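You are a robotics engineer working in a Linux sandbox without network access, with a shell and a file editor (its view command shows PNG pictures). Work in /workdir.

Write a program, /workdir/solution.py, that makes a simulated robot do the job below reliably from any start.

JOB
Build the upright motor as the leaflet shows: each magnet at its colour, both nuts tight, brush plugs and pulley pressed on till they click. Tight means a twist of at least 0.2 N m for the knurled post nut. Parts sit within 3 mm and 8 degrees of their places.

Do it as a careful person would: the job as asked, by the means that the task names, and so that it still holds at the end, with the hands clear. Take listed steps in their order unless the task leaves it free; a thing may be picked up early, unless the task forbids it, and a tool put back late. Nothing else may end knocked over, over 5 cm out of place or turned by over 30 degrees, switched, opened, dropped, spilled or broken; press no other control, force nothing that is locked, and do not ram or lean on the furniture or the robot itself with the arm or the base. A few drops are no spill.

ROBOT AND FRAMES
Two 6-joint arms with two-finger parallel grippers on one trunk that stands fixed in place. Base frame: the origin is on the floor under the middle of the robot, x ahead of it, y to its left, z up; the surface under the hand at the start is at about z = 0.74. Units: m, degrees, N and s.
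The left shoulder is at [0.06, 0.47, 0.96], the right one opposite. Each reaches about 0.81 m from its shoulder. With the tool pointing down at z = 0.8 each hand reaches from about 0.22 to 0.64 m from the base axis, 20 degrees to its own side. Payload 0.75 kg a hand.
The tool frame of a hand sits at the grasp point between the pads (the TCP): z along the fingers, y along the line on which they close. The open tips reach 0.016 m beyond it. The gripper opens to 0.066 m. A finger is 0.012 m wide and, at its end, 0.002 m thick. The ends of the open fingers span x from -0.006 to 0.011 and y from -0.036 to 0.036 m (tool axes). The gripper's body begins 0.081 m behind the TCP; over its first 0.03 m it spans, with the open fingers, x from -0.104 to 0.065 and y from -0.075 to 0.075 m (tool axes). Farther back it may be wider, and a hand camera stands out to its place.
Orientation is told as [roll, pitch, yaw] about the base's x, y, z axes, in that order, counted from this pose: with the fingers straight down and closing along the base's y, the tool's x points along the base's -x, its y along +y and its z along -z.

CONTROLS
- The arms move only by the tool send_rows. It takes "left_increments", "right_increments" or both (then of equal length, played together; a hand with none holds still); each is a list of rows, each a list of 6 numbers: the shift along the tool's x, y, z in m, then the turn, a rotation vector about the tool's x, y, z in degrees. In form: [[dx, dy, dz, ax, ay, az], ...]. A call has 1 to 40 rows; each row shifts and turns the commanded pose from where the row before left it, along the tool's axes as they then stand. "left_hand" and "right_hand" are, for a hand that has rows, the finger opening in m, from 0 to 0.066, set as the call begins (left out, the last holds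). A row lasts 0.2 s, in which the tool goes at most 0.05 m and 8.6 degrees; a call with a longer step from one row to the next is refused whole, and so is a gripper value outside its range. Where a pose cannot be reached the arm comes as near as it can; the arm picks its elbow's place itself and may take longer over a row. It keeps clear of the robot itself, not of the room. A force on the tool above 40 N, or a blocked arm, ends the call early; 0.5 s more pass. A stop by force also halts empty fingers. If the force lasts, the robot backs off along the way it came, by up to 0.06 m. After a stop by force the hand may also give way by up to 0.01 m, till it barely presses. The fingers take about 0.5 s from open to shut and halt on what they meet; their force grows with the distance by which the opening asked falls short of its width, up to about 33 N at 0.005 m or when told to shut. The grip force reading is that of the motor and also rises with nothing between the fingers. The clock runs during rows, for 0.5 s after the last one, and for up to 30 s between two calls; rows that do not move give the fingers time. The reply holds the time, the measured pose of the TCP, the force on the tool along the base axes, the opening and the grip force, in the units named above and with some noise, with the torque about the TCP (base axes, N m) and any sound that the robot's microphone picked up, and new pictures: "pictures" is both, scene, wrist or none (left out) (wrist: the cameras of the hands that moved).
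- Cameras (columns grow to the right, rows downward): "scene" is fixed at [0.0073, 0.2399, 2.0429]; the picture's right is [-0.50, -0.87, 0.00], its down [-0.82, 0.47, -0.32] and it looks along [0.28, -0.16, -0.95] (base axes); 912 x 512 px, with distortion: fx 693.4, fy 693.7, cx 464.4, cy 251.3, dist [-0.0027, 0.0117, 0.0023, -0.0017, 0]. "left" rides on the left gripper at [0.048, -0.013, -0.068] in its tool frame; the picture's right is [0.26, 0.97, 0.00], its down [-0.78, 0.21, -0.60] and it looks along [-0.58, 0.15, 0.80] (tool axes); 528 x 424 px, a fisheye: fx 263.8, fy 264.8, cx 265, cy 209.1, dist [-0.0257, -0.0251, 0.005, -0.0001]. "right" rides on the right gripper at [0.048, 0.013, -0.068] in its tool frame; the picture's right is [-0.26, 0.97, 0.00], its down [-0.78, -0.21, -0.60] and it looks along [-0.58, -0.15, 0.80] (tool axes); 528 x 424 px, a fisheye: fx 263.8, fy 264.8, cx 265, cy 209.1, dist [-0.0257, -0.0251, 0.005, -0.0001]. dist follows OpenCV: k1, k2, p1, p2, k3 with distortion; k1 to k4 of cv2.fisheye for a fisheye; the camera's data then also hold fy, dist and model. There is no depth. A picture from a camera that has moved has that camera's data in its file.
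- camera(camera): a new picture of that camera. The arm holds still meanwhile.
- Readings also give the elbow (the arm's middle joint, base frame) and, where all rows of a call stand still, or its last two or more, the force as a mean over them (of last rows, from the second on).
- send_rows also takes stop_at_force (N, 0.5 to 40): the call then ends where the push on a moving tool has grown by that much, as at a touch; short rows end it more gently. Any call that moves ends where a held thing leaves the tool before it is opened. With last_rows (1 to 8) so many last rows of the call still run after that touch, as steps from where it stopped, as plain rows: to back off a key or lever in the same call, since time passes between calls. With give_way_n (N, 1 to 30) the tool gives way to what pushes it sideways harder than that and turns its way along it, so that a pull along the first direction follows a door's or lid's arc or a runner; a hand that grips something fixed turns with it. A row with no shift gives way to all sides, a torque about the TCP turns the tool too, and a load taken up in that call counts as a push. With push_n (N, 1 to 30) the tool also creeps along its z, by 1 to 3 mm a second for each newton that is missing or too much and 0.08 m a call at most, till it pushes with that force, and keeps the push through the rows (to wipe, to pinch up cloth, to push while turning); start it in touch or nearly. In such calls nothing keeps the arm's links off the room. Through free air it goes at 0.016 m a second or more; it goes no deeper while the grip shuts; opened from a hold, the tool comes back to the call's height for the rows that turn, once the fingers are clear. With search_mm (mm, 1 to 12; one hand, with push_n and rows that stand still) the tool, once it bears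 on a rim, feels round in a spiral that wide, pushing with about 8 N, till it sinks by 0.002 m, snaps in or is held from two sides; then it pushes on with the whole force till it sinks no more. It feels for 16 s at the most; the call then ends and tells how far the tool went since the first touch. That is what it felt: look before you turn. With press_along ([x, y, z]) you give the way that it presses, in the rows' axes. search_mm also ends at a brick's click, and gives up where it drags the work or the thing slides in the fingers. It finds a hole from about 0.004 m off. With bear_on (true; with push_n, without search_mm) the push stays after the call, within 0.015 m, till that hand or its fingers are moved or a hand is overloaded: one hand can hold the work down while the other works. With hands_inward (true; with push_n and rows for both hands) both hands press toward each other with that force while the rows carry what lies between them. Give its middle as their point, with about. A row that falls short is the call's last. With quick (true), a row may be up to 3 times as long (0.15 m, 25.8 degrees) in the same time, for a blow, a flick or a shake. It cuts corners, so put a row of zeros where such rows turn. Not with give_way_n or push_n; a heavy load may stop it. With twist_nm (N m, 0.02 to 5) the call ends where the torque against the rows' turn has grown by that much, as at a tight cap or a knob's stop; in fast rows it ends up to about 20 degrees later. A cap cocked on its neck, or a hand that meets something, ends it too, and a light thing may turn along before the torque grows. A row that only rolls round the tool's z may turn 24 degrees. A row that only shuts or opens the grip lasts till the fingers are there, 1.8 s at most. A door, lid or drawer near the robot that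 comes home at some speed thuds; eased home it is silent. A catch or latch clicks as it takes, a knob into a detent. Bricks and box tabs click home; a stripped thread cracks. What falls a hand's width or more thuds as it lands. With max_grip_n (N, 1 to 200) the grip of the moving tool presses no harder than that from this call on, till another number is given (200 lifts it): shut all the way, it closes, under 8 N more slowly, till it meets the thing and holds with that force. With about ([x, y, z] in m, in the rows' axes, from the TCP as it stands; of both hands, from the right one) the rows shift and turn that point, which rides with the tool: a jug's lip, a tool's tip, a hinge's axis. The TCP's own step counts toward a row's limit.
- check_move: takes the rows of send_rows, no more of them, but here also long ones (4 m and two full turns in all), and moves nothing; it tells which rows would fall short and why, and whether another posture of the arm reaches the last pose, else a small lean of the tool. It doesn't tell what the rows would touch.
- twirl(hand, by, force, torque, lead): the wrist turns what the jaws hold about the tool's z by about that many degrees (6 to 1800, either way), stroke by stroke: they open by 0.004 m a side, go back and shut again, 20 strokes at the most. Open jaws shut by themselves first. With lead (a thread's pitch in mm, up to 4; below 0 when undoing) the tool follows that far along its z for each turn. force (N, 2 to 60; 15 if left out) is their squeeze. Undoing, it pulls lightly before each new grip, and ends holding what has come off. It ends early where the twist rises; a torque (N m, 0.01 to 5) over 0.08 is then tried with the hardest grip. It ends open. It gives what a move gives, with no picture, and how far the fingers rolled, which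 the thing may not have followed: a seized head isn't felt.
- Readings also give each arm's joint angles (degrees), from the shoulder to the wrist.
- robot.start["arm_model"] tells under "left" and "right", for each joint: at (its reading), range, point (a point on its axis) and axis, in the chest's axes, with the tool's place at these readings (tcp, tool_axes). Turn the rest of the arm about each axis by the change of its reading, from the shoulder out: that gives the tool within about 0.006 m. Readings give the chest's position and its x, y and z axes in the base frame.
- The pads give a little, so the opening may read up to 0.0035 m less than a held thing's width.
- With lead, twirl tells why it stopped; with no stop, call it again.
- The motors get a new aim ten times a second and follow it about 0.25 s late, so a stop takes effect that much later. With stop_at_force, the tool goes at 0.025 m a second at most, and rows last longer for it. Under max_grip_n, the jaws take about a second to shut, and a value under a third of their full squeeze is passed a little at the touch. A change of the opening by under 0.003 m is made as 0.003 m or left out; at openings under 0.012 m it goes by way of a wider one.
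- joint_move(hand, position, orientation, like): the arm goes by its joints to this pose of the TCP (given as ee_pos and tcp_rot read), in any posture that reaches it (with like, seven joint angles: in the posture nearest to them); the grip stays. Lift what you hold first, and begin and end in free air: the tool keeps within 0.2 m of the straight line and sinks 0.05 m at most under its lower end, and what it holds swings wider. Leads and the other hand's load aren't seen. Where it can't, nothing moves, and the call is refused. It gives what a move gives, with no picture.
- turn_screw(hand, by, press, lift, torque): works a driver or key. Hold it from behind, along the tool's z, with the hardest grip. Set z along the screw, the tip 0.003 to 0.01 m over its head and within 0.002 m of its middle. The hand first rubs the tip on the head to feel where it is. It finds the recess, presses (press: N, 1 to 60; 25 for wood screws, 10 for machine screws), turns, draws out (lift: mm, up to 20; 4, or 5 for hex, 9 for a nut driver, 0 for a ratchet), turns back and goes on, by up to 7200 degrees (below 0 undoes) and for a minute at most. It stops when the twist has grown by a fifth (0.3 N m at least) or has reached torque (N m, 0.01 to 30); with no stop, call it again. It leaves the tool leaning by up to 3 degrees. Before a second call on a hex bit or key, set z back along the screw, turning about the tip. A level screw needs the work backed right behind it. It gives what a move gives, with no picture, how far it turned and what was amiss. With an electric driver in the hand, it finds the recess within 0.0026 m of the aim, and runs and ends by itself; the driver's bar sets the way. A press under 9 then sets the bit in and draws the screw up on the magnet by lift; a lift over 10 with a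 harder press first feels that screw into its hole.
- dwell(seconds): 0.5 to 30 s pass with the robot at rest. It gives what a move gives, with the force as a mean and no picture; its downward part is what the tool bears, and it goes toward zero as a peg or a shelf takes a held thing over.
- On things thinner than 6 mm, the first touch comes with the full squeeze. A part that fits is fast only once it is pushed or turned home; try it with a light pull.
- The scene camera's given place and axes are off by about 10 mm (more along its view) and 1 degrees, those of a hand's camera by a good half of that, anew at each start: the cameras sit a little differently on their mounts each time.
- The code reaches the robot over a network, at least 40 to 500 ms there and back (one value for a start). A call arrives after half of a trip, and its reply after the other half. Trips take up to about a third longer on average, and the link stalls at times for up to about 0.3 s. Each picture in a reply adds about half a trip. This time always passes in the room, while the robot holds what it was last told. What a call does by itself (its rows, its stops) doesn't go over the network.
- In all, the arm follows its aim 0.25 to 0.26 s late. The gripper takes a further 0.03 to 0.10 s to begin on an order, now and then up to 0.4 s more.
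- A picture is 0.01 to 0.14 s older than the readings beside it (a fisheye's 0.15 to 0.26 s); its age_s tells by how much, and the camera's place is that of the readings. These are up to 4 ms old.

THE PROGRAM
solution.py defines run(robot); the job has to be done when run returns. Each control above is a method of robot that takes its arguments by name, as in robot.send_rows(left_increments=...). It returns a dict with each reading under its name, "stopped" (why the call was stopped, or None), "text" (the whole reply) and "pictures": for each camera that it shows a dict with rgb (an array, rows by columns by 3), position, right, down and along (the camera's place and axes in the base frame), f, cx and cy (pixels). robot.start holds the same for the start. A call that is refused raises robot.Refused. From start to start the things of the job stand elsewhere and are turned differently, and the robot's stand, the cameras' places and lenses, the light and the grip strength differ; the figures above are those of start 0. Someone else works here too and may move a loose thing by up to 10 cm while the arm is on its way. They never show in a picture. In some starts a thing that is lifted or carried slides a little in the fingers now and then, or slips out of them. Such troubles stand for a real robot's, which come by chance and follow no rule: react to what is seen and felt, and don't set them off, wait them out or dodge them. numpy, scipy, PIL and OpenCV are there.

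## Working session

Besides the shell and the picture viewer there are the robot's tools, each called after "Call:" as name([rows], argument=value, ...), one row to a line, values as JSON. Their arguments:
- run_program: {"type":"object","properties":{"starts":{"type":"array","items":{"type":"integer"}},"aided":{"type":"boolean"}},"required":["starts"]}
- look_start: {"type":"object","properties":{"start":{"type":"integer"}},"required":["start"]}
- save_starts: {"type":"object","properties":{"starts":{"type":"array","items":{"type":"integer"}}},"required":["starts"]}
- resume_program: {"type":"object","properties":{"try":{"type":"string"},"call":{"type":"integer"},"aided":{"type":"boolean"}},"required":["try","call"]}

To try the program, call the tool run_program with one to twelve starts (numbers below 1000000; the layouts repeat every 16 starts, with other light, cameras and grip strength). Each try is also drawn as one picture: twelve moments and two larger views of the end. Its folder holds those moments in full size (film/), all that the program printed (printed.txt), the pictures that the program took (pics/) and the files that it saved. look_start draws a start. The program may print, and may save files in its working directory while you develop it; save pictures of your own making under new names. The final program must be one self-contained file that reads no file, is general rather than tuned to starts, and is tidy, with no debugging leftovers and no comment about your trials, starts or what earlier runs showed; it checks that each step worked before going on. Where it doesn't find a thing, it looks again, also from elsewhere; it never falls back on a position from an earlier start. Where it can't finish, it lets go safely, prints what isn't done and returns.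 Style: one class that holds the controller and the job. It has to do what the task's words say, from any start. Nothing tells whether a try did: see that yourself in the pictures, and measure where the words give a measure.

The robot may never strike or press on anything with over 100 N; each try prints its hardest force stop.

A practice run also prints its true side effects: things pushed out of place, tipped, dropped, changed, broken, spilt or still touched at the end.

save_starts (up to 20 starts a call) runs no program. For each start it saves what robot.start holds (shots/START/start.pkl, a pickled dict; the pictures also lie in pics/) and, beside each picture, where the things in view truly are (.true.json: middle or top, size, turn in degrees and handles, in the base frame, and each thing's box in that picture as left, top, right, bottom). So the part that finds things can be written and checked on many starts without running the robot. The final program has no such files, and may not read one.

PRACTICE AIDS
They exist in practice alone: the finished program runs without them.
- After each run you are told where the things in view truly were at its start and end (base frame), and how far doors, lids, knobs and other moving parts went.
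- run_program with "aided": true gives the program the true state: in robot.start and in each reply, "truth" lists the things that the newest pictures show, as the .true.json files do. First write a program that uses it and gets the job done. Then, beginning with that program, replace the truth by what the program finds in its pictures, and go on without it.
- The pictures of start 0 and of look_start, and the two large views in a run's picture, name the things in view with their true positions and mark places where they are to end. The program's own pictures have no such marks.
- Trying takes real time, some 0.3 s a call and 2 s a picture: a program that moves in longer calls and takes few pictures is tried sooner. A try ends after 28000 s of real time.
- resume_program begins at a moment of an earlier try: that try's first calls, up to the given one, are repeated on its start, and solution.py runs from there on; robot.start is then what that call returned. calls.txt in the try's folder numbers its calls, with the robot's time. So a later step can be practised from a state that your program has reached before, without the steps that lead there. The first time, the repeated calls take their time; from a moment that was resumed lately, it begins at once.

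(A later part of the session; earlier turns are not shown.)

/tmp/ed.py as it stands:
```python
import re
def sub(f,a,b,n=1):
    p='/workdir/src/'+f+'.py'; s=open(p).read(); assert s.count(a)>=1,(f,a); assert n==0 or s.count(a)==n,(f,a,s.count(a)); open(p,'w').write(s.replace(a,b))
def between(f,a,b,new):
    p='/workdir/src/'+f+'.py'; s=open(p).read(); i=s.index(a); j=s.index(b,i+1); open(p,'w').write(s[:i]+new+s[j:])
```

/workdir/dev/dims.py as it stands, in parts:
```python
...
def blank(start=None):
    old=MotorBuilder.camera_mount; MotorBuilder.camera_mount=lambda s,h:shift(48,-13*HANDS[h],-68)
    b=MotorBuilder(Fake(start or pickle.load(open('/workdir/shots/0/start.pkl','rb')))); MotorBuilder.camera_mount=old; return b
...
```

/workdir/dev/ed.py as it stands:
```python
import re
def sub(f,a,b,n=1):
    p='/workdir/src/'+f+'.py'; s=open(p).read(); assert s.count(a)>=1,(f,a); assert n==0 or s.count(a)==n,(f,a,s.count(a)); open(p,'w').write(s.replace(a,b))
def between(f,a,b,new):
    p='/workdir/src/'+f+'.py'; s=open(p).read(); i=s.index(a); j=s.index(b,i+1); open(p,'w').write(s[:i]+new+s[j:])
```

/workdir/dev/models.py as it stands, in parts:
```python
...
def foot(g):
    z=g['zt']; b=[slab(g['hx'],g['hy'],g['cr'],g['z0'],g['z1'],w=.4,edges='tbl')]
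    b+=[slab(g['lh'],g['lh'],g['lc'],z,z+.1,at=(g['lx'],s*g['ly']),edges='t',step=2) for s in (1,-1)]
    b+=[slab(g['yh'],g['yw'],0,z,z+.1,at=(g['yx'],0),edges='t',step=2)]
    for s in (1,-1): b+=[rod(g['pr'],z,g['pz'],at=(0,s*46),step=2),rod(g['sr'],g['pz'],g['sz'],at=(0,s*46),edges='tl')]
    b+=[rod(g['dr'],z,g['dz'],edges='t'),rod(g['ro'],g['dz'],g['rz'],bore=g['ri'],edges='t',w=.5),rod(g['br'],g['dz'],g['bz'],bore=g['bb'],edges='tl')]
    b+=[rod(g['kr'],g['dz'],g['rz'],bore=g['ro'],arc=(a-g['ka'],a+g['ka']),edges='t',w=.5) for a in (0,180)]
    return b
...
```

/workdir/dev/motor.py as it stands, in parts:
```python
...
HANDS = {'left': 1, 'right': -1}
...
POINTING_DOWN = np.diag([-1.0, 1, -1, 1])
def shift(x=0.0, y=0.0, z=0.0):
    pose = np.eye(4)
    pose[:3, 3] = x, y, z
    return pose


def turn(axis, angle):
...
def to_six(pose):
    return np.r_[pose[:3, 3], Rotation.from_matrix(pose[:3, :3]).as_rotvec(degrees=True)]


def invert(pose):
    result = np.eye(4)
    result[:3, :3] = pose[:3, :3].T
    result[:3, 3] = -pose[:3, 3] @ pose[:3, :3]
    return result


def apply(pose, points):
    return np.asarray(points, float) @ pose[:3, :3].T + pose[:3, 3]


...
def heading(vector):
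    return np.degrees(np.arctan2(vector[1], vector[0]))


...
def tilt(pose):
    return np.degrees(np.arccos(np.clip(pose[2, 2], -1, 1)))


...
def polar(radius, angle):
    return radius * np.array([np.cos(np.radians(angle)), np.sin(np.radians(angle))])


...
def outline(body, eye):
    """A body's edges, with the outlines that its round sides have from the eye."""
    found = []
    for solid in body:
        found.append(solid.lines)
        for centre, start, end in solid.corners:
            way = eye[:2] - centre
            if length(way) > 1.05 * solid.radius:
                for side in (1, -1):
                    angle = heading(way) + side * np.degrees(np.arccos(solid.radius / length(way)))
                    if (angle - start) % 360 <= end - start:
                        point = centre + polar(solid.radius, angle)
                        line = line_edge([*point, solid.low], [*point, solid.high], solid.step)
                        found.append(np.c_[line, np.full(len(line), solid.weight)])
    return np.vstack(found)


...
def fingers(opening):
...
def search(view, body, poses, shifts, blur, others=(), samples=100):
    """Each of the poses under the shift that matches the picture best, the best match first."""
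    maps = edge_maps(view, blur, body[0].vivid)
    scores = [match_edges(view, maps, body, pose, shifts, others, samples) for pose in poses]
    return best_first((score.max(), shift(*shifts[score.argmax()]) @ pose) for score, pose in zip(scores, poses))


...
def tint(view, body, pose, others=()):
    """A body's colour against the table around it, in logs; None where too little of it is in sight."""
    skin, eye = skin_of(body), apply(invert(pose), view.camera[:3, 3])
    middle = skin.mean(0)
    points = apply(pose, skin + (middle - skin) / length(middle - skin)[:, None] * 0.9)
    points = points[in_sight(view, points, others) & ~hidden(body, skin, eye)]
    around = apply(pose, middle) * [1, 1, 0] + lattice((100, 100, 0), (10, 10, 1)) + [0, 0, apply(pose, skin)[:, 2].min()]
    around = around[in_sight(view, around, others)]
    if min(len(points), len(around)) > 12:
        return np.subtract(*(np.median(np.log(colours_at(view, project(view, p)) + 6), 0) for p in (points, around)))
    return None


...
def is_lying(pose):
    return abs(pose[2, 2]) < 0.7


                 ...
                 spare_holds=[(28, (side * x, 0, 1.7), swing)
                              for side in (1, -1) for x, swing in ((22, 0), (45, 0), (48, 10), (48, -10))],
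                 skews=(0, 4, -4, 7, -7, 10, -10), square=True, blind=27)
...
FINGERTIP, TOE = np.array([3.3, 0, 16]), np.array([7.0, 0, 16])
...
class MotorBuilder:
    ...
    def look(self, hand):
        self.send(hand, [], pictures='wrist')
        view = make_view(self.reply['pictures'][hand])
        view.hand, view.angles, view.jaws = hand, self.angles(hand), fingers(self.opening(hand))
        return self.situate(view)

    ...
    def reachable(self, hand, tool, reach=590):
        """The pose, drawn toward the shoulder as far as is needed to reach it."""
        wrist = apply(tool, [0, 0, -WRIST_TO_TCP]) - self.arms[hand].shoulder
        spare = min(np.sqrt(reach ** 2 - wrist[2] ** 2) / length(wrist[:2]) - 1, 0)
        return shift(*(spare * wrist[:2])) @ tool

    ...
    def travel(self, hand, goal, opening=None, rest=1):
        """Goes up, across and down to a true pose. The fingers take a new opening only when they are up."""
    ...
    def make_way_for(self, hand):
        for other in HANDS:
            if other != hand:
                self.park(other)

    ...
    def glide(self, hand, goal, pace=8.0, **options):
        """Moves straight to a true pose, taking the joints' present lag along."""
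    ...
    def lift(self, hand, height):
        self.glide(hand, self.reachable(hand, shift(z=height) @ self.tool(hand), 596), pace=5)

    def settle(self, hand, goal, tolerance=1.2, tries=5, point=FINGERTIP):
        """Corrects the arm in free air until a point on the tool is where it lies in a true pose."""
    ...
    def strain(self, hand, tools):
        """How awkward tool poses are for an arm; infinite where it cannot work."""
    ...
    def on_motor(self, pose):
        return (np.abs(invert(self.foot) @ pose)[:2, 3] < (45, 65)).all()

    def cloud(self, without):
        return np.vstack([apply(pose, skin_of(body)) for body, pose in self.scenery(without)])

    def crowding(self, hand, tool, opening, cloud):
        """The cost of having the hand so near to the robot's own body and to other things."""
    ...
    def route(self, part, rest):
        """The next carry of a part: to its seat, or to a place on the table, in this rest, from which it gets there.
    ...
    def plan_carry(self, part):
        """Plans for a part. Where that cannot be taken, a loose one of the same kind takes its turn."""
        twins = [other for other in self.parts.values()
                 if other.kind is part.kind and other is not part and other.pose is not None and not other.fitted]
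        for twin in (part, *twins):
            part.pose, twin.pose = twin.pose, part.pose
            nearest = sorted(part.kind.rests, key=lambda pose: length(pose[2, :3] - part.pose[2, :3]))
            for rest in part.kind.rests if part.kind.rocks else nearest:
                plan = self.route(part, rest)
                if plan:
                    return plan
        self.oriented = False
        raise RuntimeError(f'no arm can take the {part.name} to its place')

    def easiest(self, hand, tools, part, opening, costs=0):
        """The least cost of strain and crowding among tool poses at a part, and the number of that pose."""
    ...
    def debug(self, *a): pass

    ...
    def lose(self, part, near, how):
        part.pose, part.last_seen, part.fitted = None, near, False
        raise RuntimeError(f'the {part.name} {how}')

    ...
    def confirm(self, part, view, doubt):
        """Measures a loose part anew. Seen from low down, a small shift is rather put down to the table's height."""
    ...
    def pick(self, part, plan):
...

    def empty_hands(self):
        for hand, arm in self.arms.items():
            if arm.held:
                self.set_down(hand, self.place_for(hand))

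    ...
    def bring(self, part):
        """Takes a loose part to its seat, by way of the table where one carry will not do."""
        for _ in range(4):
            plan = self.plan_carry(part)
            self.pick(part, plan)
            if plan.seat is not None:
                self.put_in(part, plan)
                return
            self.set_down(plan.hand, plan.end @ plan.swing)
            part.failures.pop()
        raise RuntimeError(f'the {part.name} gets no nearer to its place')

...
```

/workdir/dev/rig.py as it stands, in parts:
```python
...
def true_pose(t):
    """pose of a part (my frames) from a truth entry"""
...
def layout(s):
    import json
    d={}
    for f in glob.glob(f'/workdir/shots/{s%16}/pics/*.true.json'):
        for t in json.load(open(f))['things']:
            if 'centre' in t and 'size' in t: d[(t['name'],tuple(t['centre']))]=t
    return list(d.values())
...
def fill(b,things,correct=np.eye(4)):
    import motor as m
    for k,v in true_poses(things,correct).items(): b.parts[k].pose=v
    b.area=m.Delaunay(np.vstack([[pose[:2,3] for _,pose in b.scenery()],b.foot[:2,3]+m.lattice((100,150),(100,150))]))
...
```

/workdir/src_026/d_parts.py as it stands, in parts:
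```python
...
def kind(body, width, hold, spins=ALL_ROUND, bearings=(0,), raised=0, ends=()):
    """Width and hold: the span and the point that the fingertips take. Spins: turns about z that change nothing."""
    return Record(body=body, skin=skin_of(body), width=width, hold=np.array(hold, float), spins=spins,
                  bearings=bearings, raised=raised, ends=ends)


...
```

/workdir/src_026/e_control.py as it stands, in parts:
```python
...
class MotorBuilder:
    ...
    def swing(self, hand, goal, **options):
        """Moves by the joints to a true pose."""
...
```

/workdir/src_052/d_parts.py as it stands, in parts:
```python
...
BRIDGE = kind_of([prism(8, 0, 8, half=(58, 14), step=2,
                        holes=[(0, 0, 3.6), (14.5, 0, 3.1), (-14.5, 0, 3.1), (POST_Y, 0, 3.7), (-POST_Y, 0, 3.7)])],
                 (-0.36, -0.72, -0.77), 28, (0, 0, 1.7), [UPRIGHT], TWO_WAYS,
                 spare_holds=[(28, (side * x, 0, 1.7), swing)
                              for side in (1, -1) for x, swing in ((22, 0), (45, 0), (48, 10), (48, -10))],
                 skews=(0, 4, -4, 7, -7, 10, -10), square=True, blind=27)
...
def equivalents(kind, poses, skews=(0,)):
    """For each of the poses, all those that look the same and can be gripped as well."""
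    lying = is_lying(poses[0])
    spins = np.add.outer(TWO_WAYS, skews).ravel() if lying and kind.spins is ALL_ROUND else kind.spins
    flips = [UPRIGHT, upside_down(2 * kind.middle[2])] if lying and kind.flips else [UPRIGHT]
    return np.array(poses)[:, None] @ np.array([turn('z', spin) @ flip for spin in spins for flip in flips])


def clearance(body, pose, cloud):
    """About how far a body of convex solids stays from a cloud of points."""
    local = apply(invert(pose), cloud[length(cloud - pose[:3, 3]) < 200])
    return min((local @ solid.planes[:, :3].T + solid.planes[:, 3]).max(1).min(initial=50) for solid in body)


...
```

View /workdir/runs/053_start301/film.png

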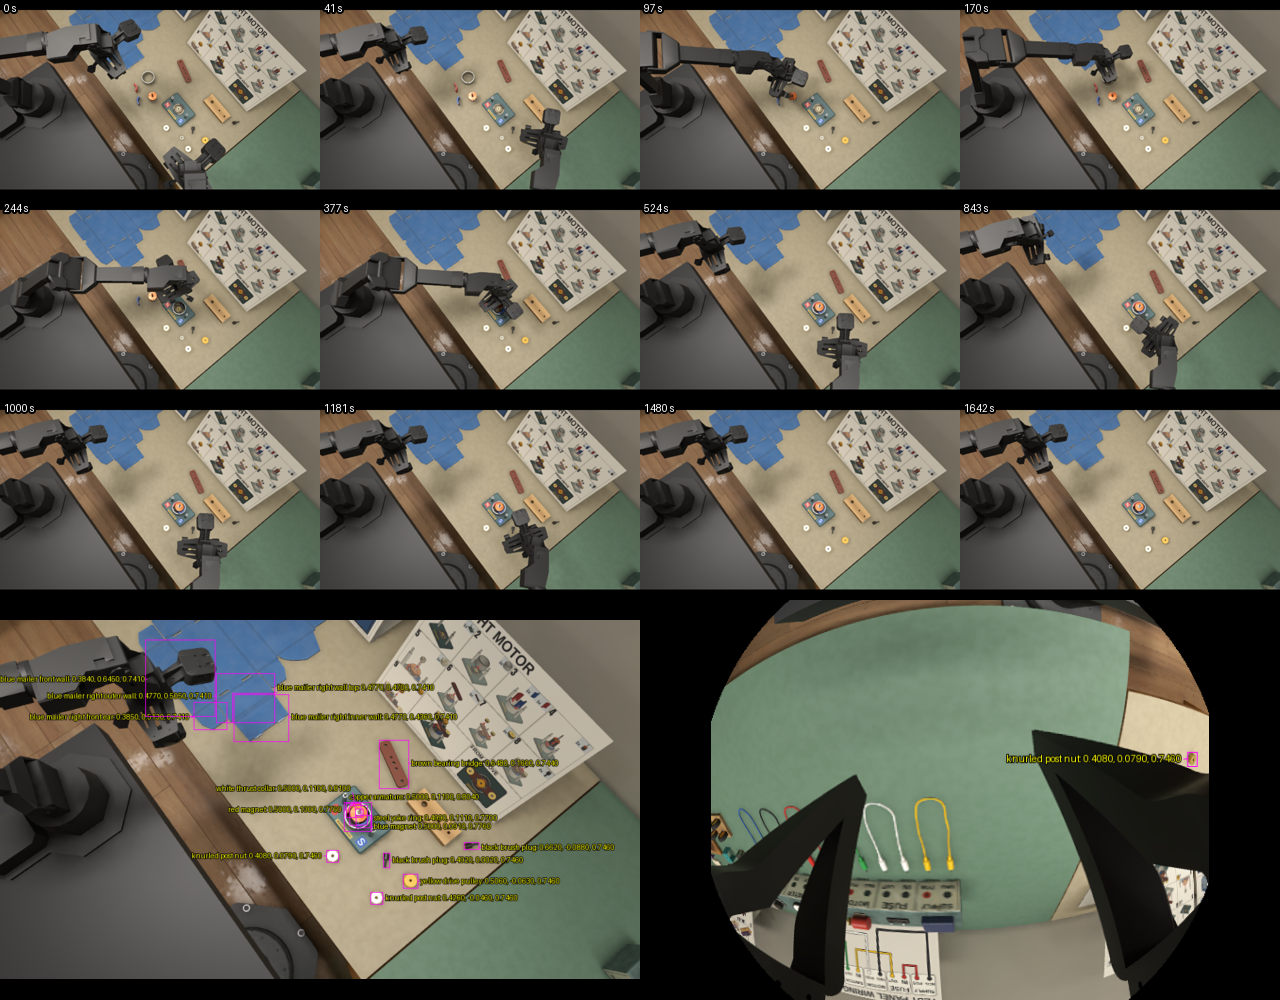

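```bash
cd /workdir; cat dev/randplans.py; sed -n 108,285p src/e_control.py
```

```text
"""randplans.py SEED N: planner on shuffled layouts"""
from dims import *
import collections
rng=np.random.default_rng(int(sys.argv[1])); LAY=[layout(s) for s in range(16)]; stat=collections.defaultdict(list)
FT=[true_pose([t for t in T if 'foot' in t['name']][0]) for T in LAY]; PO=[true_poses(T) for T in LAY]
for it in range(int(sys.argv[2])):
    s=rng.integers(16); b=blank(); b.foot=shift(*rng.uniform(-9,9,2))@FT[s]; last=[]
    b.debug=lambda *a: last.append(sum(c for _,c in a[4][1])+5*(len(a[4][1])/2-1))
    b.parts['parts block'].pose=shift(*b.foot[:2,3]+(135,-100),740)
    for p in list(b.parts.values())[:11]:
        while True:
            k=rng.integers(16)
            if p.name not in PO[k] or PO[k][p.name][2,3]>750: continue
            mid=apply(PO[k][p.name],p.kind.middle)[:2]-FT[k][:2,3]+b.foot[:2,3]+rng.normal(0,20,2)
            pose=shift(*mid,740)@turn('z',rng.uniform(0,360))@p.kind.rests[0]
            if 235<mid[0]<670 and abs(mid[1])<390 and min(length(mid-a.shoulder[:2]) for a in b.arms.values())<690 and KDTree(b.cloud(p)[:,:2]).query(apply(pose,p.kind.skin)[:,:2])[0].min()>25: break
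        p.pose=pose
    b.area=Delaunay(np.vstack([[pose[:2,3] for _,pose in b.scenery()],b.foot[:2,3]+lattice((100,150),(100,150))])); t0=time.time()
    for p in list(b.parts.values())[:11]:
        where=(apply(p.pose,p.kind.middle)[:2].round(),round(heading(p.pose[:2,2 if is_lying(p.pose) else 0])),b.foot[:2,3].round()); n=0
        for k in range(4):
            try: pl=b.plan_carry(p)
            except RuntimeError: n=9; print('FAIL',it,p.name,k,*where,flush=True); break
            n+=1
            if pl.seat is not None: break
            p.pose=pl.end
        stat[p.name].append(n); p.pose=b.foot@p.seat; p.fitted=True
for k,v in stat.items(): print(k,np.bincount(v,minlength=4)[1:])
        view.camera, view.obstacles = tool @ arm.mount, [(view.jaws, tool)]
        return view

    # ---------------------------------------------------------- motion

    def play(self, hand, rows, end, opening=None, **options):
        """Plays rows that lead the command to the pose end. Tells why the robot stopped them, if it did."""
        arm = self.arms[hand]
        options[hand + '_increments'] = (np.array(rows, float) / [1000, 1000, 1000, 1, 1, 1]).tolist()
        if opening is not None:
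            options[hand + '_hand'] = float(np.clip(opening, 0, WIDE_OPEN)) / 1000
        try:
            self.reply = self.robot.send_rows(**options)
        except self.robot.Refused as refusal:
            raise RuntimeError(f'a move was refused: {refusal}') from refusal
        stopped = self.reply['stopped']
        arm.command = self.reading(hand) if stopped or 'out of reach' in self.reply['text'] else end
        arm.parked = False
        heard = str(self.reply.get('heard'))
        self.clicked = (self.clicked or 'snap' in heard or 'click' in heard) and 'pop' not in heard
        self.debug('stopped', None, None, None, stopped) if stopped else None
        self.debug('heard', None, None, None, self.reply['heard']) if self.reply.get('heard') else None
        self.debug('reach', None, None, None, [l for l in self.reply['text'].split('\n') if 'reach' in l]) if 'out of reach' in self.reply['text'] else None
        if arm.held and self.opening(hand) < max(arm.held.width - 5, 1):
            part, arm.held = arm.held, None
            self.squeeze(hand, part.width + 5)
            self.lose(part, self.tool(hand), 'is not between the fingers any more')
        return stopped

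    def send(self, hand, path, rest=1, may_stop=False, **options):
        """Plays a path of joint angles, given as the motors are to read them. Tells whether it ran to its end."""
        arm = self.arms[hand]
        waypoints, commands = [arm.command, *(forward(arm.shoulder, q) for q in path)], []
        for a, b in zip(waypoints, waypoints[1:]):
            step = to_six(invert(a) @ b)
            count = int(max(length(step[:3]) / 45, length(step[3:]) / 8)) + 1
            commands += [blend(a, b, (i + 1) / count) for i in range(count)]
        commands += waypoints[-1:] * rest
        for first in range(0, len(commands), 40):
            rows, reached = [], arm.command
            for command in commands[first:first + 40]:
                step = to_six(invert(reached) @ command)
                rows.append(np.r_[step[:3].round(1), step[3:].round(2)])  # as the robot rounds them
                reached = reached @ from_six(rows[-1])
            stopped = self.play(hand, rows, reached, **options)
            if stopped and not may_stop:
                raise RuntimeError(f'the {hand} arm was {stopped}')
            if stopped:
                return False
        return True

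    def roll(self, hand, angle, step, wait=0, **options):
        """Turns the wrist alone, after waiting some rows for the fingers. Tells why it was stopped, if it was."""
        q, count = self.aims(hand), int(abs(angle) / step) + 1
        each = round(angle / count, 2)
        stopped = self.play(hand, [[0] * 6] * wait + [[0, 0, 0, 0, 0, each]] * count,
                            self.arms[hand].command @ turn('z', each * count), **options)
        if stopped:
            self.send(hand, [np.r_[q[:5], self.angles(hand)[5]]], rest=0, may_stop=True)
        return stopped

    def squeeze(self, hand, opening, **options):
        return self.send(hand, [], rest=4, opening=opening, **options)

    def reachable(self, hand, tool, reach=590):
        """The pose, drawn toward the shoulder as far as is needed to reach it."""
        wrist = apply(tool, [0, 0, -WRIST_TO_TCP]) - self.arms[hand].shoulder
        spare = min(np.sqrt(reach ** 2 - wrist[2] ** 2) / length(wrist[:2]) - 1, 0)
        return shift(*(spare * wrist[:2])) @ tool

    def aloft(self, hand, tool):
        """The pose, raised until the hand and what it holds pass over everything on the table."""
        points = skin_of(fingers(WIDE_OPEN) + HOUSING)
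        held = self.arms[hand].held
        if held:
            points = np.vstack([points, apply(invert(held.grip), held.kind.skin)])
        return self.reachable(hand, shift(z=max(self.table + 132 - apply(tool, points)[:, 2].min(), 0)) @ tool)

    def travel(self, hand, goal, opening=None, rest=1):
        """Goes up, across and down to a true pose. The fingers take a new opening only when they are up."""
        arm = self.arms[hand]

        def upright_way(tool):
            heights = np.arange(0, self.aloft(hand, tool)[2, 3] - tool[2, 3], 14)
            return [joints(arm.shoulder, self.reachable(hand, shift(z=z) @ tool, 594)) - arm.offsets for z in heights]

        start = self.tool(hand)
        ends = [joints(arm.shoulder, self.aloft(hand, tool)) for tool in (start, goal)]
        count = int(np.abs(ends[1] - ends[0]) @ [1 / 3, 1 / 5, 1 / 5, 1 / 9, 1 / 9, 1 / 9]) + 2
        across = [joints(arm.shoulder, self.aloft(hand, forward(arm.shoulder, q))) - arm.offsets
                  for q in np.linspace(*ends, count)]
        up = upright_way(start)[1:] + across[:1]
        if opening is not None and len(up) > 1:
            self.send(hand, up, rest=0)
            up = []
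        self.send(hand, up + across + upright_way(goal)[::-1], rest=rest, opening=opening)

    def park(self, hand):
        side = HANDS[hand]
        if not self.arms[hand].parked:
            self.travel(hand, shift(300, side * 420, self.table + 260) @ turn('z', -side * 12) @ POINTING_DOWN, rest=0)
            self.arms[hand].parked = True

    def make_way_for(self, hand):
        for other in HANDS:
            if other != hand:
                self.park(other)

    def nearer_hand(self, pose):
        return min(HANDS, key=lambda hand: length(pose[:2, 3] - self.arms[hand].shoulder[:2]))

    def look_at(self, hand, place, distance, bearing=0, slant=25, roll=0):
        """Takes a picture from the shoulder's side that has a place on the table in its clear part."""
        arm, target = self.arms[hand], np.array([max(place[0], 240), place[1], self.table])
        facing = turn('z', heading(target - arm.shoulder) + HANDS[hand] * bearing)
        for lean in range(slant - 20, 50, 3):
            tool = facing @ turn('y', -lean) @ turn('z', roll) @ POINTING_DOWN
            sight = apply(tool @ turn('y', -20), [0, 0, distance])
            tool[:3, 3] = target - sight - apply(tool, arm.mount[:3, 3])
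            tool[:3, 3] += sight / sight[2] * max(self.table + 155 - tool[2, 3], 0)
            if length(apply(tool, [0, 0, -WRIST_TO_TCP]) - arm.shoulder) < 575:
                break
        self.make_way_for(hand)
        self.travel(hand, tool, WIDE_OPEN)
        return self.look(hand)

    # ---------------------------------------------------------- fine motion

    def glide(self, hand, goal, pace=8.0, **options):
        """Moves straight to a true pose, taking the joints' present lag along."""
        shoulder, start = self.arms[hand].shoulder, self.tool(hand)
        lag = self.aims(hand) - joints(shoulder, start)
        way = to_six(invert(start) @ goal)
        count = int(max(length(way[:3]) / pace, length(way[3:]) / 5)) + 1
        shares = np.linspace(0, 1, count + 1)[1:]
        self.send(hand, [joints(shoulder, blend(start, goal, share)) + lag for share in shares], **options)

    def lift(self, hand, height):
        self.glide(hand, self.reachable(hand, shift(z=height) @ self.tool(hand), 596), pace=5)

    def settle(self, hand, goal, tolerance=1.2, tries=5, point=FINGERTIP):
        """Corrects the arm in free air until a point on the tool is where it lies in a true pose."""
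        arm = self.arms[hand]
        for _ in range(tries):
            off = to_six(invert(goal @ shift(*point)) @ self.tool(hand) @ shift(*point))
            if length(off[:3]) < tolerance and length(off[3:5]) < 1 and abs(off[5]) < tolerance / 2:
                return
            if length(off[:3]) < 4 and length(off[3:5]) < 1:
                self.bounce(hand, self.steer(hand, self.aims(hand), point, -0.7 * goal[:3, :3] @ off[:3], -0.7 * off[5]))
            else:
                self.bounce(hand, self.aims(hand) + 0.8 * (joints(arm.shoulder, goal) - arm.offsets - self.angles(hand)))
        self.debug('unsettled', None, None, None, to_six(invert(goal @ shift(*point)) @ self.tool(hand) @ shift(*point)))

    def steer(self, hand, q, point, way, spin=0.0):
        """Joint angles that move a point on the tool a short way and spin the tool, by the joints that follow best."""
        shoulder = self.arms[hand].shoulder
        at = forward(shoulder, q) @ shift(*point)
        rates = np.transpose([to_six(invert(at) @ forward(shoulder, q + 0.01 * unit) @ shift(*point)) for unit in np.eye(6)])
        wanted = np.r_[way @ at[:3, :3] * 4 / max(length(way), 4), spin]
        return q + JOINT_READINESS * np.linalg.lstsq(100 * rates[[0, 1, 2, 5]] * JOINT_READINESS, wanted, rcond=None)[0]

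    def bounce(self, hand, q, height=22.0, guided=False):
        """Comes down onto the joint angles from above, which takes up the play and repeats better than a small step.

        A part that is guided on its way must not swing aside, so the wrist waits while the shoulder takes up its slack.
        """
        shoulder, slack = self.arms[hand].shoulder, SHOULDER_SLACK * np.eye(6)[1]
        up = joints(shoulder, self.reachable(hand, shift(z=height - 12 * guided) @ forward(shoulder, q), 600)) - q
        if guided:
            path = [q - slack, q + up - slack, q + up - slack] + [q + share * up for share in (1, 0.65, 0.4, 0.2, 0)]
        else:
            path = [q + share * up for share in (1, 1, 1, 0.7, 0.45, 0.3, 0.15, 0)]
        self.send(hand, path, give_way_n=30)

    def loaded(self, hand, q, point, force):
        """Joint aims that make the arm, stopped at the angles q, press down with a force at a point on the tool."""
        shoulder = self.arms[hand].shoulder
        levers = [apply(forward(shoulder, q + 0.01 * unit) - forward(shoulder, q), point)[2] for unit in np.eye(6)]
```

```bash
cd /workdir && cat > /tmp/mv.py <<'EOF'
import glob,re,numpy as np
out=[]
for f in sorted(glob.glob('/workdir/runs/0[345]*/debug.txt')):
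    if re.search('041|044|051|052',f): continue
    pos={}; pend=None; touched=set(); cur=None
    for l in open(f):
        m=re.match(r'(\d+) spotted sup \S+ n \S+ (.*?) (-?[\d.]+) \[(.*?)\]',l)
        if m:
            nm=m[2]; p=np.array(m[4].split(),float)
            if float(m[3])>.48:
                if pend==nm and nm in pos and nm not in touched: out.append((nm,*(p-pos[nm])[:2].round())); pend=None
                pos[nm]=p
        m=re.match(r'\d+ MISHAP the (.*) is not where',l)
        if m: pend=m[1]
        m=re.match(r'\d+ route (.*?) \[',l)
        if m: cur=m[1]
        if ' shut ' in l: touched.add(cur)
d=np.array([o[1:] for o in out]); print(len(out),np.sort(np.hypot(*d.T)).round()); print([(o[0],int(o[1]),int(o[2])) for o in out])
EOF
python3 /tmp/mv.py
cat > dev/moved.py <<'EOF'
"""moved.py SEED N: planner with one part moved by up to 10 cm"""
from dims import *
import collections
rng=np.random.default_rng(int(sys.argv[1])); LAY=[layout(s) for s in range(16)]; stat=collections.defaultdict(list)
for it in range(int(sys.argv[2])):
    s=rng.integers(16); b=blank(); b.foot=true_pose([t for t in LAY[s] if 'foot' in t['name']][0]); fill(b,LAY[s])
    if b.parts['parts block'].pose is None: b.parts['parts block'].pose=shift(*b.foot[:2,3]+(135,-100),740)
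    P=list(b.parts.values())[:11]; k=rng.integers(11) if len(sys.argv)<4 else int(sys.argv[3]); p=P[k]
    if p.pose is None or p.pose[2,3]>748 and not is_lying(p.pose): continue
    for o in P[:k]: o.pose,o.fitted=b.foot@o.seat,True
    for _ in range(99):
        pose=shift(*polar(rng.uniform(40,100),rng.uniform(0,360)))@p.pose
        if KDTree(b.cloud(p)[:,:2]).query(apply(pose,p.kind.skin)[:,:2])[0].min()>15 and apply(pose,p.kind.skin)[:,0].min()>205 and apply(pose,p.kind.skin)[:,0].max()<700: break
    p.pose=pose; n=0; where=(apply(p.pose,p.kind.middle)[:2].round(),round(heading(p.pose[:2,2 if is_lying(p.pose) else 0])),b.foot[:2,3].round())
    for k in range(4):
        pl=None
        for rest in p.kind.rests:
            pl=pl or b.route(p,rest)
        if not pl: n=9; print('FAIL',s,p.name,k,*where,flush=True); break
        n+=1
        if pl.seat is not None: break
        p.pose=pl.end
    stat[p.name].append(n)
for k,v in stat.items(): print(k,np.bincount(v,minlength=10)[[1,2,3,4,9]])
EOF
(./py dev/moved.py 1 400 > /tmp/a.txt 2>&1 & ./py dev/moved.py 2 400 > /tmp/b.txt 2>&1; wait); grep -h FAIL /tmp/a.txt /tmp/b.txt | sort -k3,4 ; grep -hv FAIL /tmp/a.txt /tmp/b.txt | sort
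```

```text
18 [ 4. 53. 55. 56. 56. 57. 60. 66. 68. 74. 82. 82. 87. 88. 88. 88. 95. 96.]
[('ring', -15, -54), ('parts block', 4, 2), ('left plug', 49, 19), ('bridge', 16, 72), ('left plug', -53, -19), ('collar', -86, 19), ('pulley', -41, 77), ('right plug', 61, -63), ('left nut', 51, -72), ('ring', -31, -58), ('collar', -7, 95), ('bridge', 68, 45), ('right plug', -55, -61), ('ring', 52, 18), ('ring', 26, -63), ('ring', -57, -7), ('pulley', -58, 15), ('ring', -96, 6)]
FAIL 12 bridge 0 [601.  88.] -115 [450. -40.]
FAIL 12 bridge 0 [620.  87.] -115 [450. -40.]
FAIL 12 bridge 0 [644.  41.] -115 [450. -40.]
FAIL 12 bridge 0 [658.  80.] -115 [450. -40.]
FAIL 9 bridge 0 [631. -63.] -50 [450. -90.]
FAIL 4 left plug 0 [585.  32.] -104 [450. 110.]
FAIL 1 pulley 0 [574. -36.] -134 [500.  10.]
armature [28  1  0  0  0]
armature [29  1  0  0  0]
blue magnet [21  5  0  0  0]
blue magnet [34  3  0  0  0]
bridge [28  5  0  0  4]
bridge [32  4  0  0  1]
collar [33  0  0  0  0]
collar [44  0  0  0  0]
left nut [26  4  0  0  0]
left nut [33  3  0  0  0]
left plug [15 22  0  0  1]
left plug [15 23  0  0  0]
pulley [31  5  0  0  1]
pulley [32  5  0  0  0]
red magnet [17 10  0  0  0]
red magnet [42 12  0  0  0]
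right nut [35  3  0  0  0]
right nut [37  4  0  0  0]
right plug [11 21  0  0  0]
right plug [21 27  0  0  0]
ring [35  0  0  0  0]
ring [36  0  0  0  0]
```

```bash
cd /workdir && for r in 038_start60 045_start156 049_start220 050_start220 036_start12 036_start28; do echo $r; awk '/route bridge/{p=1} p&&/route bridge| shut |at grasp|MISHAP/{print} /DONE bridge/{exit}' runs/$r/debug.txt | cut -c1-150; done; cat > dev/farbridge.py <<'EOF'
from dims import *
import resource
C=[(12,601,88,-115),(12,620,87,-115),(12,644,41,-115),(12,658,80,-115),(9,631,-63,-50),(13,648,160,-106),(13,690,170,-106),(12,665,10,-115),(0,582,254,-86)]
for s,x,y,yaw in C:
    T=layout(s); b=blank(); b.foot=true_pose([t for t in T if 'foot' in t['name']][0]); fill(b,T)
    if b.parts['parts block'].pose is None: b.parts['parts block'].pose=shift(*b.foot[:2,3]+(135,-100),740)
    P=list(b.parts.values()); p=P[5]
    for o in P[:5]: o.pose,o.fitted=b.foot@o.seat,True
    p.pose=shift(x,y,740)@turn('z',yaw); out=[]; b.debug=lambda *a: out.append(a[4]); t=time.time(); pl=b.route(p,p.kind.rests[0])
    print(s,x,y,yaw,f'{time.time()-t:.1f}s',(out[-1][1],np.round(out[-1][2:4]),'swing',round(heading(pl.swing[:2,0])),'slope',np.degrees((pl.start@pl.grip)[2,1]).round(),apply(pl.grip,FINGERTIP).round()) if pl else None)
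print(resource.getrusage(0).ru_maxrss/1e3,'MB')
EOF
./py dev/farbridge.py; cat > /tmp/e.py <<'EOF'
from ed import *
sub('d_parts',"for side in (1, -1) for x, swing in ((22, 0), (45, 0), (48, 10), (48, -10))],","for side in (1, -1)\n                              for x, swing in ((22, 0), (45, 0), (48, 10), (48, -10), (42, 25), (42, -25), (36, 40), (36, -40))],")
EOF
./py /tmp/e.py; ./build; ./py dev/farbridge.py
```

```text
038_start60
223 route bridge [('r', 11.5), ('r', 7.4), ('l', 1.2), ('l', 2.5)] 40.51 40.51 28
231 at grasp [ 0.28 -2.47 -1.38  0.41 -0.48  0.26] 0.57 5.93 53.5 [-10.7, -8.5, 6.5]
233 shut 27.7 32.7 [-3.1, -4.8, 5.4]
243 route bridge [('l', 1.5), ('l', 2.5)] 30.0 30.02 28
252 at grasp [ 0.81 -0.77 -0.72 -0.06 -0.09  0.29] 1.03 1.3 54.1 [-6.4, 5.6, 4.2]
253 shut 27.4 32.5 [-0.6, 1.0, 2.4]
045_start156
221 route bridge [('r', 11.8), ('r', 8.6), ('r', 2.1), ('r', 1.2)] 40.51 40.51 28
230 at grasp [-0.54 -1.36 -0.98 -0.36 -0.13 -0.04] 0.93 5.66 53.8 [-4.7, -2.7, 3.1]
232 shut 27.8 33.3 [-7.0, -4.9, 4.3]
242 route bridge [('r', 2.8), ('r', 1.2)] 25.0 24.99 28
250 at grasp [ 0.77 -0.85  1.18 -0.17  0.39 -0.08] -1.39 1.17 54.0 [-4.3, -7.2, 3.5]
251 shut 27.4 33.0 [0.9, 2.5, 1.8]
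049_start220
250 route bridge [('r', 12.4), ('r', 6.9), ('r', 2.1), ('r', 1.2)] 35.2 35.2 28
259 at grasp [-0.16 -1.25 -0.6  -0.04 -0.61  0.29] 0.49 3.73 53.6 [-8.0, -6.5, 4.5]
261 shut 27.0 33.3 [-9.1, -9.1, 4.1]
271 route bridge [('r', 2.8), ('r', 1.2)] 25.0 24.96 28
282 at grasp [ 0.71 -1.43  0.73 -0.23  0.06  0.2 ] -0.97 0.75 54.0 [-5.2, -11.4, 3.0]
283 shut 27.4 32.9 [-3.0, -8.1, 4.3]
050_start220
215 route bridge [('r', 13.0), ('r', 6.9), ('r', 2.1), ('r', 1.2)] 35.2 35.2 28
225 at grasp [ 0.04 -1.83 -0.67 -0.04  0.03  0.32] 0.4 3.54 54.0 [-10.8, -8.1, 4.5]
227 shut 27.4 32.5 [-6.4, -5.5, 4.6]
237 route bridge [('r', 2.7), ('r', 1.2)] 25.0 24.97 28
246 at grasp [-1.24 -0.12 -0.94 -0.08 -0.33  0.23] 1.38 0.85 54.0 [-0.1, -2.2, 2.5]
247 shut 27.4 33.3 [-5.4, -10.8, 2.8]
036_start12
036_start28
12 601 88 -115 5.4s None
12 620 87 -115 5.6s None
12 644 41 -115 5.7s None
12 658 80 -115 5.8s None
9 631 -63 -50 4.6s None
13 648 160 -106 3.8s None
13 690 170 -106 4.1s None
12 665 10 -115 5.3s None
0 582 254 -86 4.5s ([('l', 0.4), ('l', 0.1)], array([5., 5.]), 'swing', 0, 'slope', np.float64(0.0), array([0., 0., 2.]))
170.796 MB
12 601 88 -115 11.1s ([('l', 13.7), ('l', 11.2), ('r', 1.6), ('r', 1.2)], array([27., 27.]), 'swing', 25, 'slope', np.float64(-10.0), array([42.,  0.,  2.]))
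12 620 87 -115 11.0s ([('l', 17.9), ('l', 17.1), ('r', 1.6), ('r', 1.2)], array([36., 36.]), 'swing', 40, 'slope', np.float64(-7.0), array([36.,  0.,  2.]))
12 644 41 -115 11.1s None
12 658 80 -115 10.3s None
9 631 -63 -50 9.1s None
13 648 160 -106 7.7s ([('l', 13.1), ('l', 11.5), ('l', 0.3), ('l', 0.5)], array([31., 31.]), 'swing', 25, 'slope', np.float64(-10.0), array([42.,  0.,  2.]))
13 690 170 -106 8.1s ([('l', 21.0), ('l', 17.3), ('l', 0.3), ('l', 0.5)], array([41., 41.]), 'swing', 40, 'slope', np.float64(-10.0), array([36.,  0.,  2.]))
12 665 10 -115 10.0s None
0 582 254 -86 9.3s ([('l', 0.4), ('l', 0.1)], array([5., 5.]), 'swing', 0, 'slope', np.float64(0.0), array([0., 0., 2.]))
235.484 MB
```

```bash
cd /workdir && cp src_052/d_parts.py src/d_parts.py && cat > /tmp/e.py <<'EOF'
from ed import *
sub('e_control','''        """Plans for a part. Where that cannot be taken, a loose one of the same kind takes its turn."""''','''        """Plans for a part, if it can be done. Where it cannot be taken, a loose one of the same kind takes its turn."""''')
sub('e_control','''        self.oriented = False
        raise RuntimeError(f'no arm can take the {part.name} to its place')
''','''        return None
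''')
sub('g_handling','''            plan = self.plan_carry(part)
            self.pick(part, plan)
''','''            plan = self.plan_carry(part)
            if not plan:
                self.oriented = part.kind is BRIDGE and not self.on_motor(part.pose) and self.rake(part)
                self.lose(part, part.pose, 'lay where no arm could take it to its place')
            self.pick(part, plan)
''')
sub('g_handling','''    def empty_hands(self):''','''    def rake(self, bar):
        """Draws one end of a bar that lies crosswise toward the robot, with the shut fingers. Tells whether it could."""
        cloud, options = self.cloud(bar), []
        for hand, pose, end, stroke in product(HANDS, equivalents(bar.kind, [bar.pose])[0], (45, -45), (45, 25)):
            outward = pose[:3, 3] - self.arms[hand].shoulder
            swung = pose @ shift(-end / 2) @ turn('z', -np.degrees(stroke / 1.5 / end)) @ shift(end / 2)
            if pose[:2, 1] @ outward[:2] > 0 and clearance(bar.kind.body, swung, cloud) > 4:
                facings = turn('z', heading(outward)) @ [turn('y', -lean) @ POINTING_DOWN for lean in range(20, 56, 5)]
                tools = shift(*apply(pose, [end, 30, 2])) @ facings @ shift(*-FINGERTIP)
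                cost, i = self.easiest(hand, tools, bar, 0)
                way = shift(*-(stroke + 10) * pose[:3, 1])
                options.append((cost + self.crowding(hand, way @ tools[i], 0, cloud) - stroke / 10, hand, tools[i], way))
        cost, hand, tool, way = min(options, key=lambda option: option[0], default=[np.inf] * 4)
        if cost == np.inf:
            return False
        self.make_way_for(hand)
        self.travel(hand, self.reachable(hand, shift(z=35) @ tool), 0)
        self.confirm(bar, self.look(hand), 12)
        self.settle(hand, shift(z=18) @ tool, 2.5, 3)
        self.glide(hand, tool, pace=4)
        self.debug('rake', None, None, None, (to_six(invert(tool) @ self.tool(hand)), self.reply[hand + '_wrist_force']))
        self.glide(hand, way @ tool, pace=4)
        self.debug('raked', None, None, None, (self.tool(hand)[:3, 3] - (way @ tool)[:3, 3], self.reply[hand + '_wrist_force']))
        self.lift(hand, 36)
        return True

    def empty_hands(self):''')
EOF
./py /tmp/e.py; ./build; cat > dev/farbridge.py <<'EOF'
from dims import *
C=[(12,601,88,-115),(12,620,87,-115),(12,644,41,-115),(12,658,80,-115),(9,631,-63,-50),(13,648,160,-106),(13,690,170,-106),(12,665,10,-115),(12,660,20,-90),(13,636,235,-106)]
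for s,x,y,yaw in C:
    T=layout(s); b=blank(); b.foot=true_pose([t for t in T if 'foot' in t['name']][0]); fill(b,T)
    if b.parts['parts block'].pose is None: b.parts['parts block'].pose=shift(*b.foot[:2,3]+(135,-100),740)
    P=list(b.parts.values()); p=P[5]
    for o in P[:5]: o.pose,o.fitted=b.foot@o.seat,True
    p.pose=shift(x,y,740)@turn('z',yaw); out=[]; G=[]
    for f in 'make_way_for travel confirm look settle lift debug'.split(): setattr(b,f,lambda *a,**k: None)
    b.glide=lambda h,g,**k: G.append((h,g))
    for k in range(4):
        if not b.rake(p): out.append('no rake'); break
        (h,g0),(_,g1)=G[-2:]; a,z=(apply(invert(p.pose),apply(g,FINGERTIP)) for g in (g0,g1)); st=(z[1]-a[1]); st-=np.sign(st)*10
        p.pose=p.pose@shift(-a[0]/2)@turn('z',np.degrees(st/1.5/a[0]))@shift(a[0]/2)
        out.append((h[0],round(tilt(g0@POINTING_DOWN)),round(float(b.strain(h,g0)),1),round(st),p.pose[:2,3].round().tolist(),round(heading(p.pose[:2,0]))))
        if b.route(p,p.kind.rests[0]): out.append('OK'); break
    print(s,x,y,yaw,out,flush=True)
EOF
./py dev/farbridge.py
```

```text
Traceback (most recent call last):
  File "/workdir/dev/farbridge.py", line 12, in <module>
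    if not b.rake(p): out.append('no rake'); break
           ~~~~~~^^^
  File "/workdir/dev/motor.py", line 1575, in rake
    if pose[:2, 1] @ outward[:2] > 0 and clearance(bar.kind.body, swung, cloud) > 4:
                                         ~~~~~~~~~^^^^^^^^^^^^^^^^^^^^^^^^^^^^^
  File "/workdir/dev/motor.py", line 698, in clearance
    return min((local @ solid.planes[:, :3].T + solid.planes[:, 3]).max(1).min(initial=50) for solid in body)
  File "/workdir/dev/motor.py", line 698, in <genexpr>
    return min((local @ solid.planes[:, :3].T + solid.planes[:, 3]).max(1).min(initial=50) for solid in body)
                        ~~~~~~~~~~~~^^^^^^^
TypeError: 'NoneType' object is not subscriptable
```

```bash
cd /workdir && grep -n "planes" src/*.py | cut -c1-170; grep -n "def fingers" -A22 src/b_shapes.py
```

```text
src/b_shapes.py:53:    solid = Record(planes=None, radius=radius, low=low, high=high, at=at, core=core, bore=bore, holes=holes, arc=arc,
src/b_shapes.py:64:    return Record(planes=np.unique(ConvexHull(vertices).equations.round(6), axis=0), skin=np.array(vertices, float),
src/b_shapes.py:117:        if solid.planes is not None:
src/b_shapes.py:118:            rate = way @ solid.planes[:, :3].T
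src/b_shapes.py:119:            t = (pad - points @ solid.planes[:, :3].T - solid.planes[:, 3]) / np.where(np.abs(rate) < 1e-9, 1e-9, rate)
src/b_shapes.py:164:            planes = solid.planes.copy()
src/b_shapes.py:165:            planes[:, 3] -= planes[:, :3] @ offset
src/b_shapes.py:166:            body.append(Record(planes=planes, skin=solid.skin + offset, corners=[], vivid=False,
src/d_parts.py:154:    return min((local @ solid.planes[:, :3].T + solid.planes[:, 3]).max(1).min(initial=50) for solid in body)
159:def fingers(opening):
160-    body = []
161-    for side, solids in FINGERS.items():
162-        offset = np.array([0, side * opening / 2, 0])
163-        for solid in solids:
164-            planes = solid.planes.copy()
165-            planes[:, 3] -= planes[:, :3] @ offset
166-            body.append(Record(planes=planes, skin=solid.skin + offset, corners=[], vivid=False,
167-                               lines=solid.lines + [*offset, 0, 0, 0, 0]))
168-    return body
169-
170-
171-HOUSING = [convex([(x, side * y, z) for x, y, z in corners for side in (1, -1)]) for corners in (
172-    [(side * x, y, z) for side in (1, -1) for x, y in ((23, 75), (34, 20)) for z in (-75, -95)],
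173-    [(-20, 15, -100), (-103, 23, -93), (-113, 23, -120), (-70, 23, -140), (-20, 15, -135)],
174-    [(30, 25, -72), (52, 25, -65), (64, 25, -76), (60, 25, -90), (30, 25, -90)],
175-    [(x, 32, z) for x in (-30, 30) for z in range(-95, -231, -27)])]
176-HOUSING_CORNERS = skin_of(HOUSING)
177-
178-PLATE_TOP, POST_Y, POST_TOP, STUD_TOP = 14.0, 46.0, 74.5, 92.0
179-FOOT_FACE = [prism(7, 5, 10, half=(45.1, 65.1), step=3, weight=0.4),
180-             prism(0, 14, 14.1, at=(-37.05, 0), half=(4.7, 26.2), edges='top', step=2),
181-             prism(25.1, 14, 14.4, edges='top'),
```

```bash
cd /workdir && cat > /tmp/e.py <<'EOF'
from ed import *
sub('g_handling',"if pose[:2, 1] @ outward[:2] > 0 and clearance(bar.kind.body, swung, cloud) > 4:","room = KDTree(cloud[:, :2]).query(apply(swung, bar.kind.skin)[:, :2])[0].min()\n            if pose[:2, 1] @ outward[:2] > 0 and room > 5:")
EOF
./py /tmp/e.py; ./build; ./py dev/farbridge.py
```

```text
12 601 88 -115 [('l', 35, 2.2, -45, [586.0, 90.0], -77), 'OK']
12 620 87 -115 [('l', 40, 3.4, -45, [605.0, 89.0], -77), 'OK']
12 644 41 -115 ['no rake']
12 658 80 -115 ['no rake']
9 631 -63 -50 ['no rake']
13 648 160 -106 [('l', 35, 2.3, -45, [633.0, 159.0], -68), 'OK']
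13 690 170 -106 [('l', 45, 6.3, -45, [675.0, 169.0], -68), 'OK']
12 665 10 -115 ['no rake']
12 660 20 -90 ['no rake']
13 636 235 -106 [('l', 25, 0.9, -45, [621.0, 234.0], -68), 'OK']
```

```bash
cd /workdir && cat > /tmp/e.py <<'EOF'
from ed import *
import re
s=open('/workdir/src/g_handling.py').read()
a=s.index('    def rake('); z=s.index('        cost, hand, tool, way = min(options')
s=s[:a]+'''    def nudge(self, bar):
        """Pushes one end of a bar round with the shut fingers, so that it points more toward a shoulder, if it can."""
        cloud, options = self.cloud(bar), []
        for hand, pose, end, stroke in product(HANDS, equivalents(bar.kind, [bar.pose])[0], (45, -45), (45, 30, 18)):
            facing = turn('z', heading(pose[:3, 3] - self.arms[hand].shoulder))
            swung = pose @ shift(-end / 2) @ turn('z', -np.degrees(stroke / 1.5 / end)) @ shift(end / 2)
            gain = abs(swung[:, 0] @ facing[:, 0]) - abs(pose[:, 0] @ facing[:, 0])
            if gain > 0.1 and KDTree(cloud[:, :2]).query(apply(swung, bar.kind.skin)[:, :2])[0].min() > 5:
                tools = np.array([shift(*apply(pose, [end, 28, 2])) @ facing @ turn('y', -lean) @ POINTING_DOWN
                                  @ shift(*-FINGERTIP) for lean in range(20, 56, 5)])
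                way = shift(*-(stroke + 9) * pose[:3, 1])
                cost, i = self.easiest(hand, tools, bar, 0, self.strain(hand, way @ tools) - 20 * gain)
                options.append((cost + self.crowding(hand, way @ tools[i], 0, cloud), hand, tools[i], way))
'''+s[z:]
s=s.replace('self.rake(part)','self.nudge(part)')
open('/workdir/src/g_handling.py','w').write(s)
EOF
./py /tmp/e.py; ./build; sed -i 's/b.rake(p)/b.nudge(p)/; s/st-=np.sign(st)\*10/st-=np.sign(st)*9/' dev/farbridge.py; ./py dev/farbridge.py
```

```text
12 601 88 -115 [('l', 30, 2.5, -45, [586.0, 90.0], -77), 'OK']
12 620 87 -115 [('l', 35, 3.9, -45, [605.0, 89.0], -77), 'OK']
12 644 41 -115 ['no rake']
12 658 80 -115 ['no rake']
9 631 -63 -50 [('r', 35, 2.1, 18, [635.0, -59.0], -35), 'no rake']
13 648 160 -106 [('l', 30, 2.8, -45, [633.0, 159.0], -68), 'OK']
13 690 170 -106 [('l', 40, 3.7, 18, [696.0, 169.0], -91), ('l', 40, 4.9, -30, [686.0, 167.0], -65), 'OK']
12 665 10 -115 ['no rake']
12 660 20 -90 ['no rake']
13 636 235 -106 [('l', 20, 1.6, -45, [621.0, 234.0], -68), 'OK']
```

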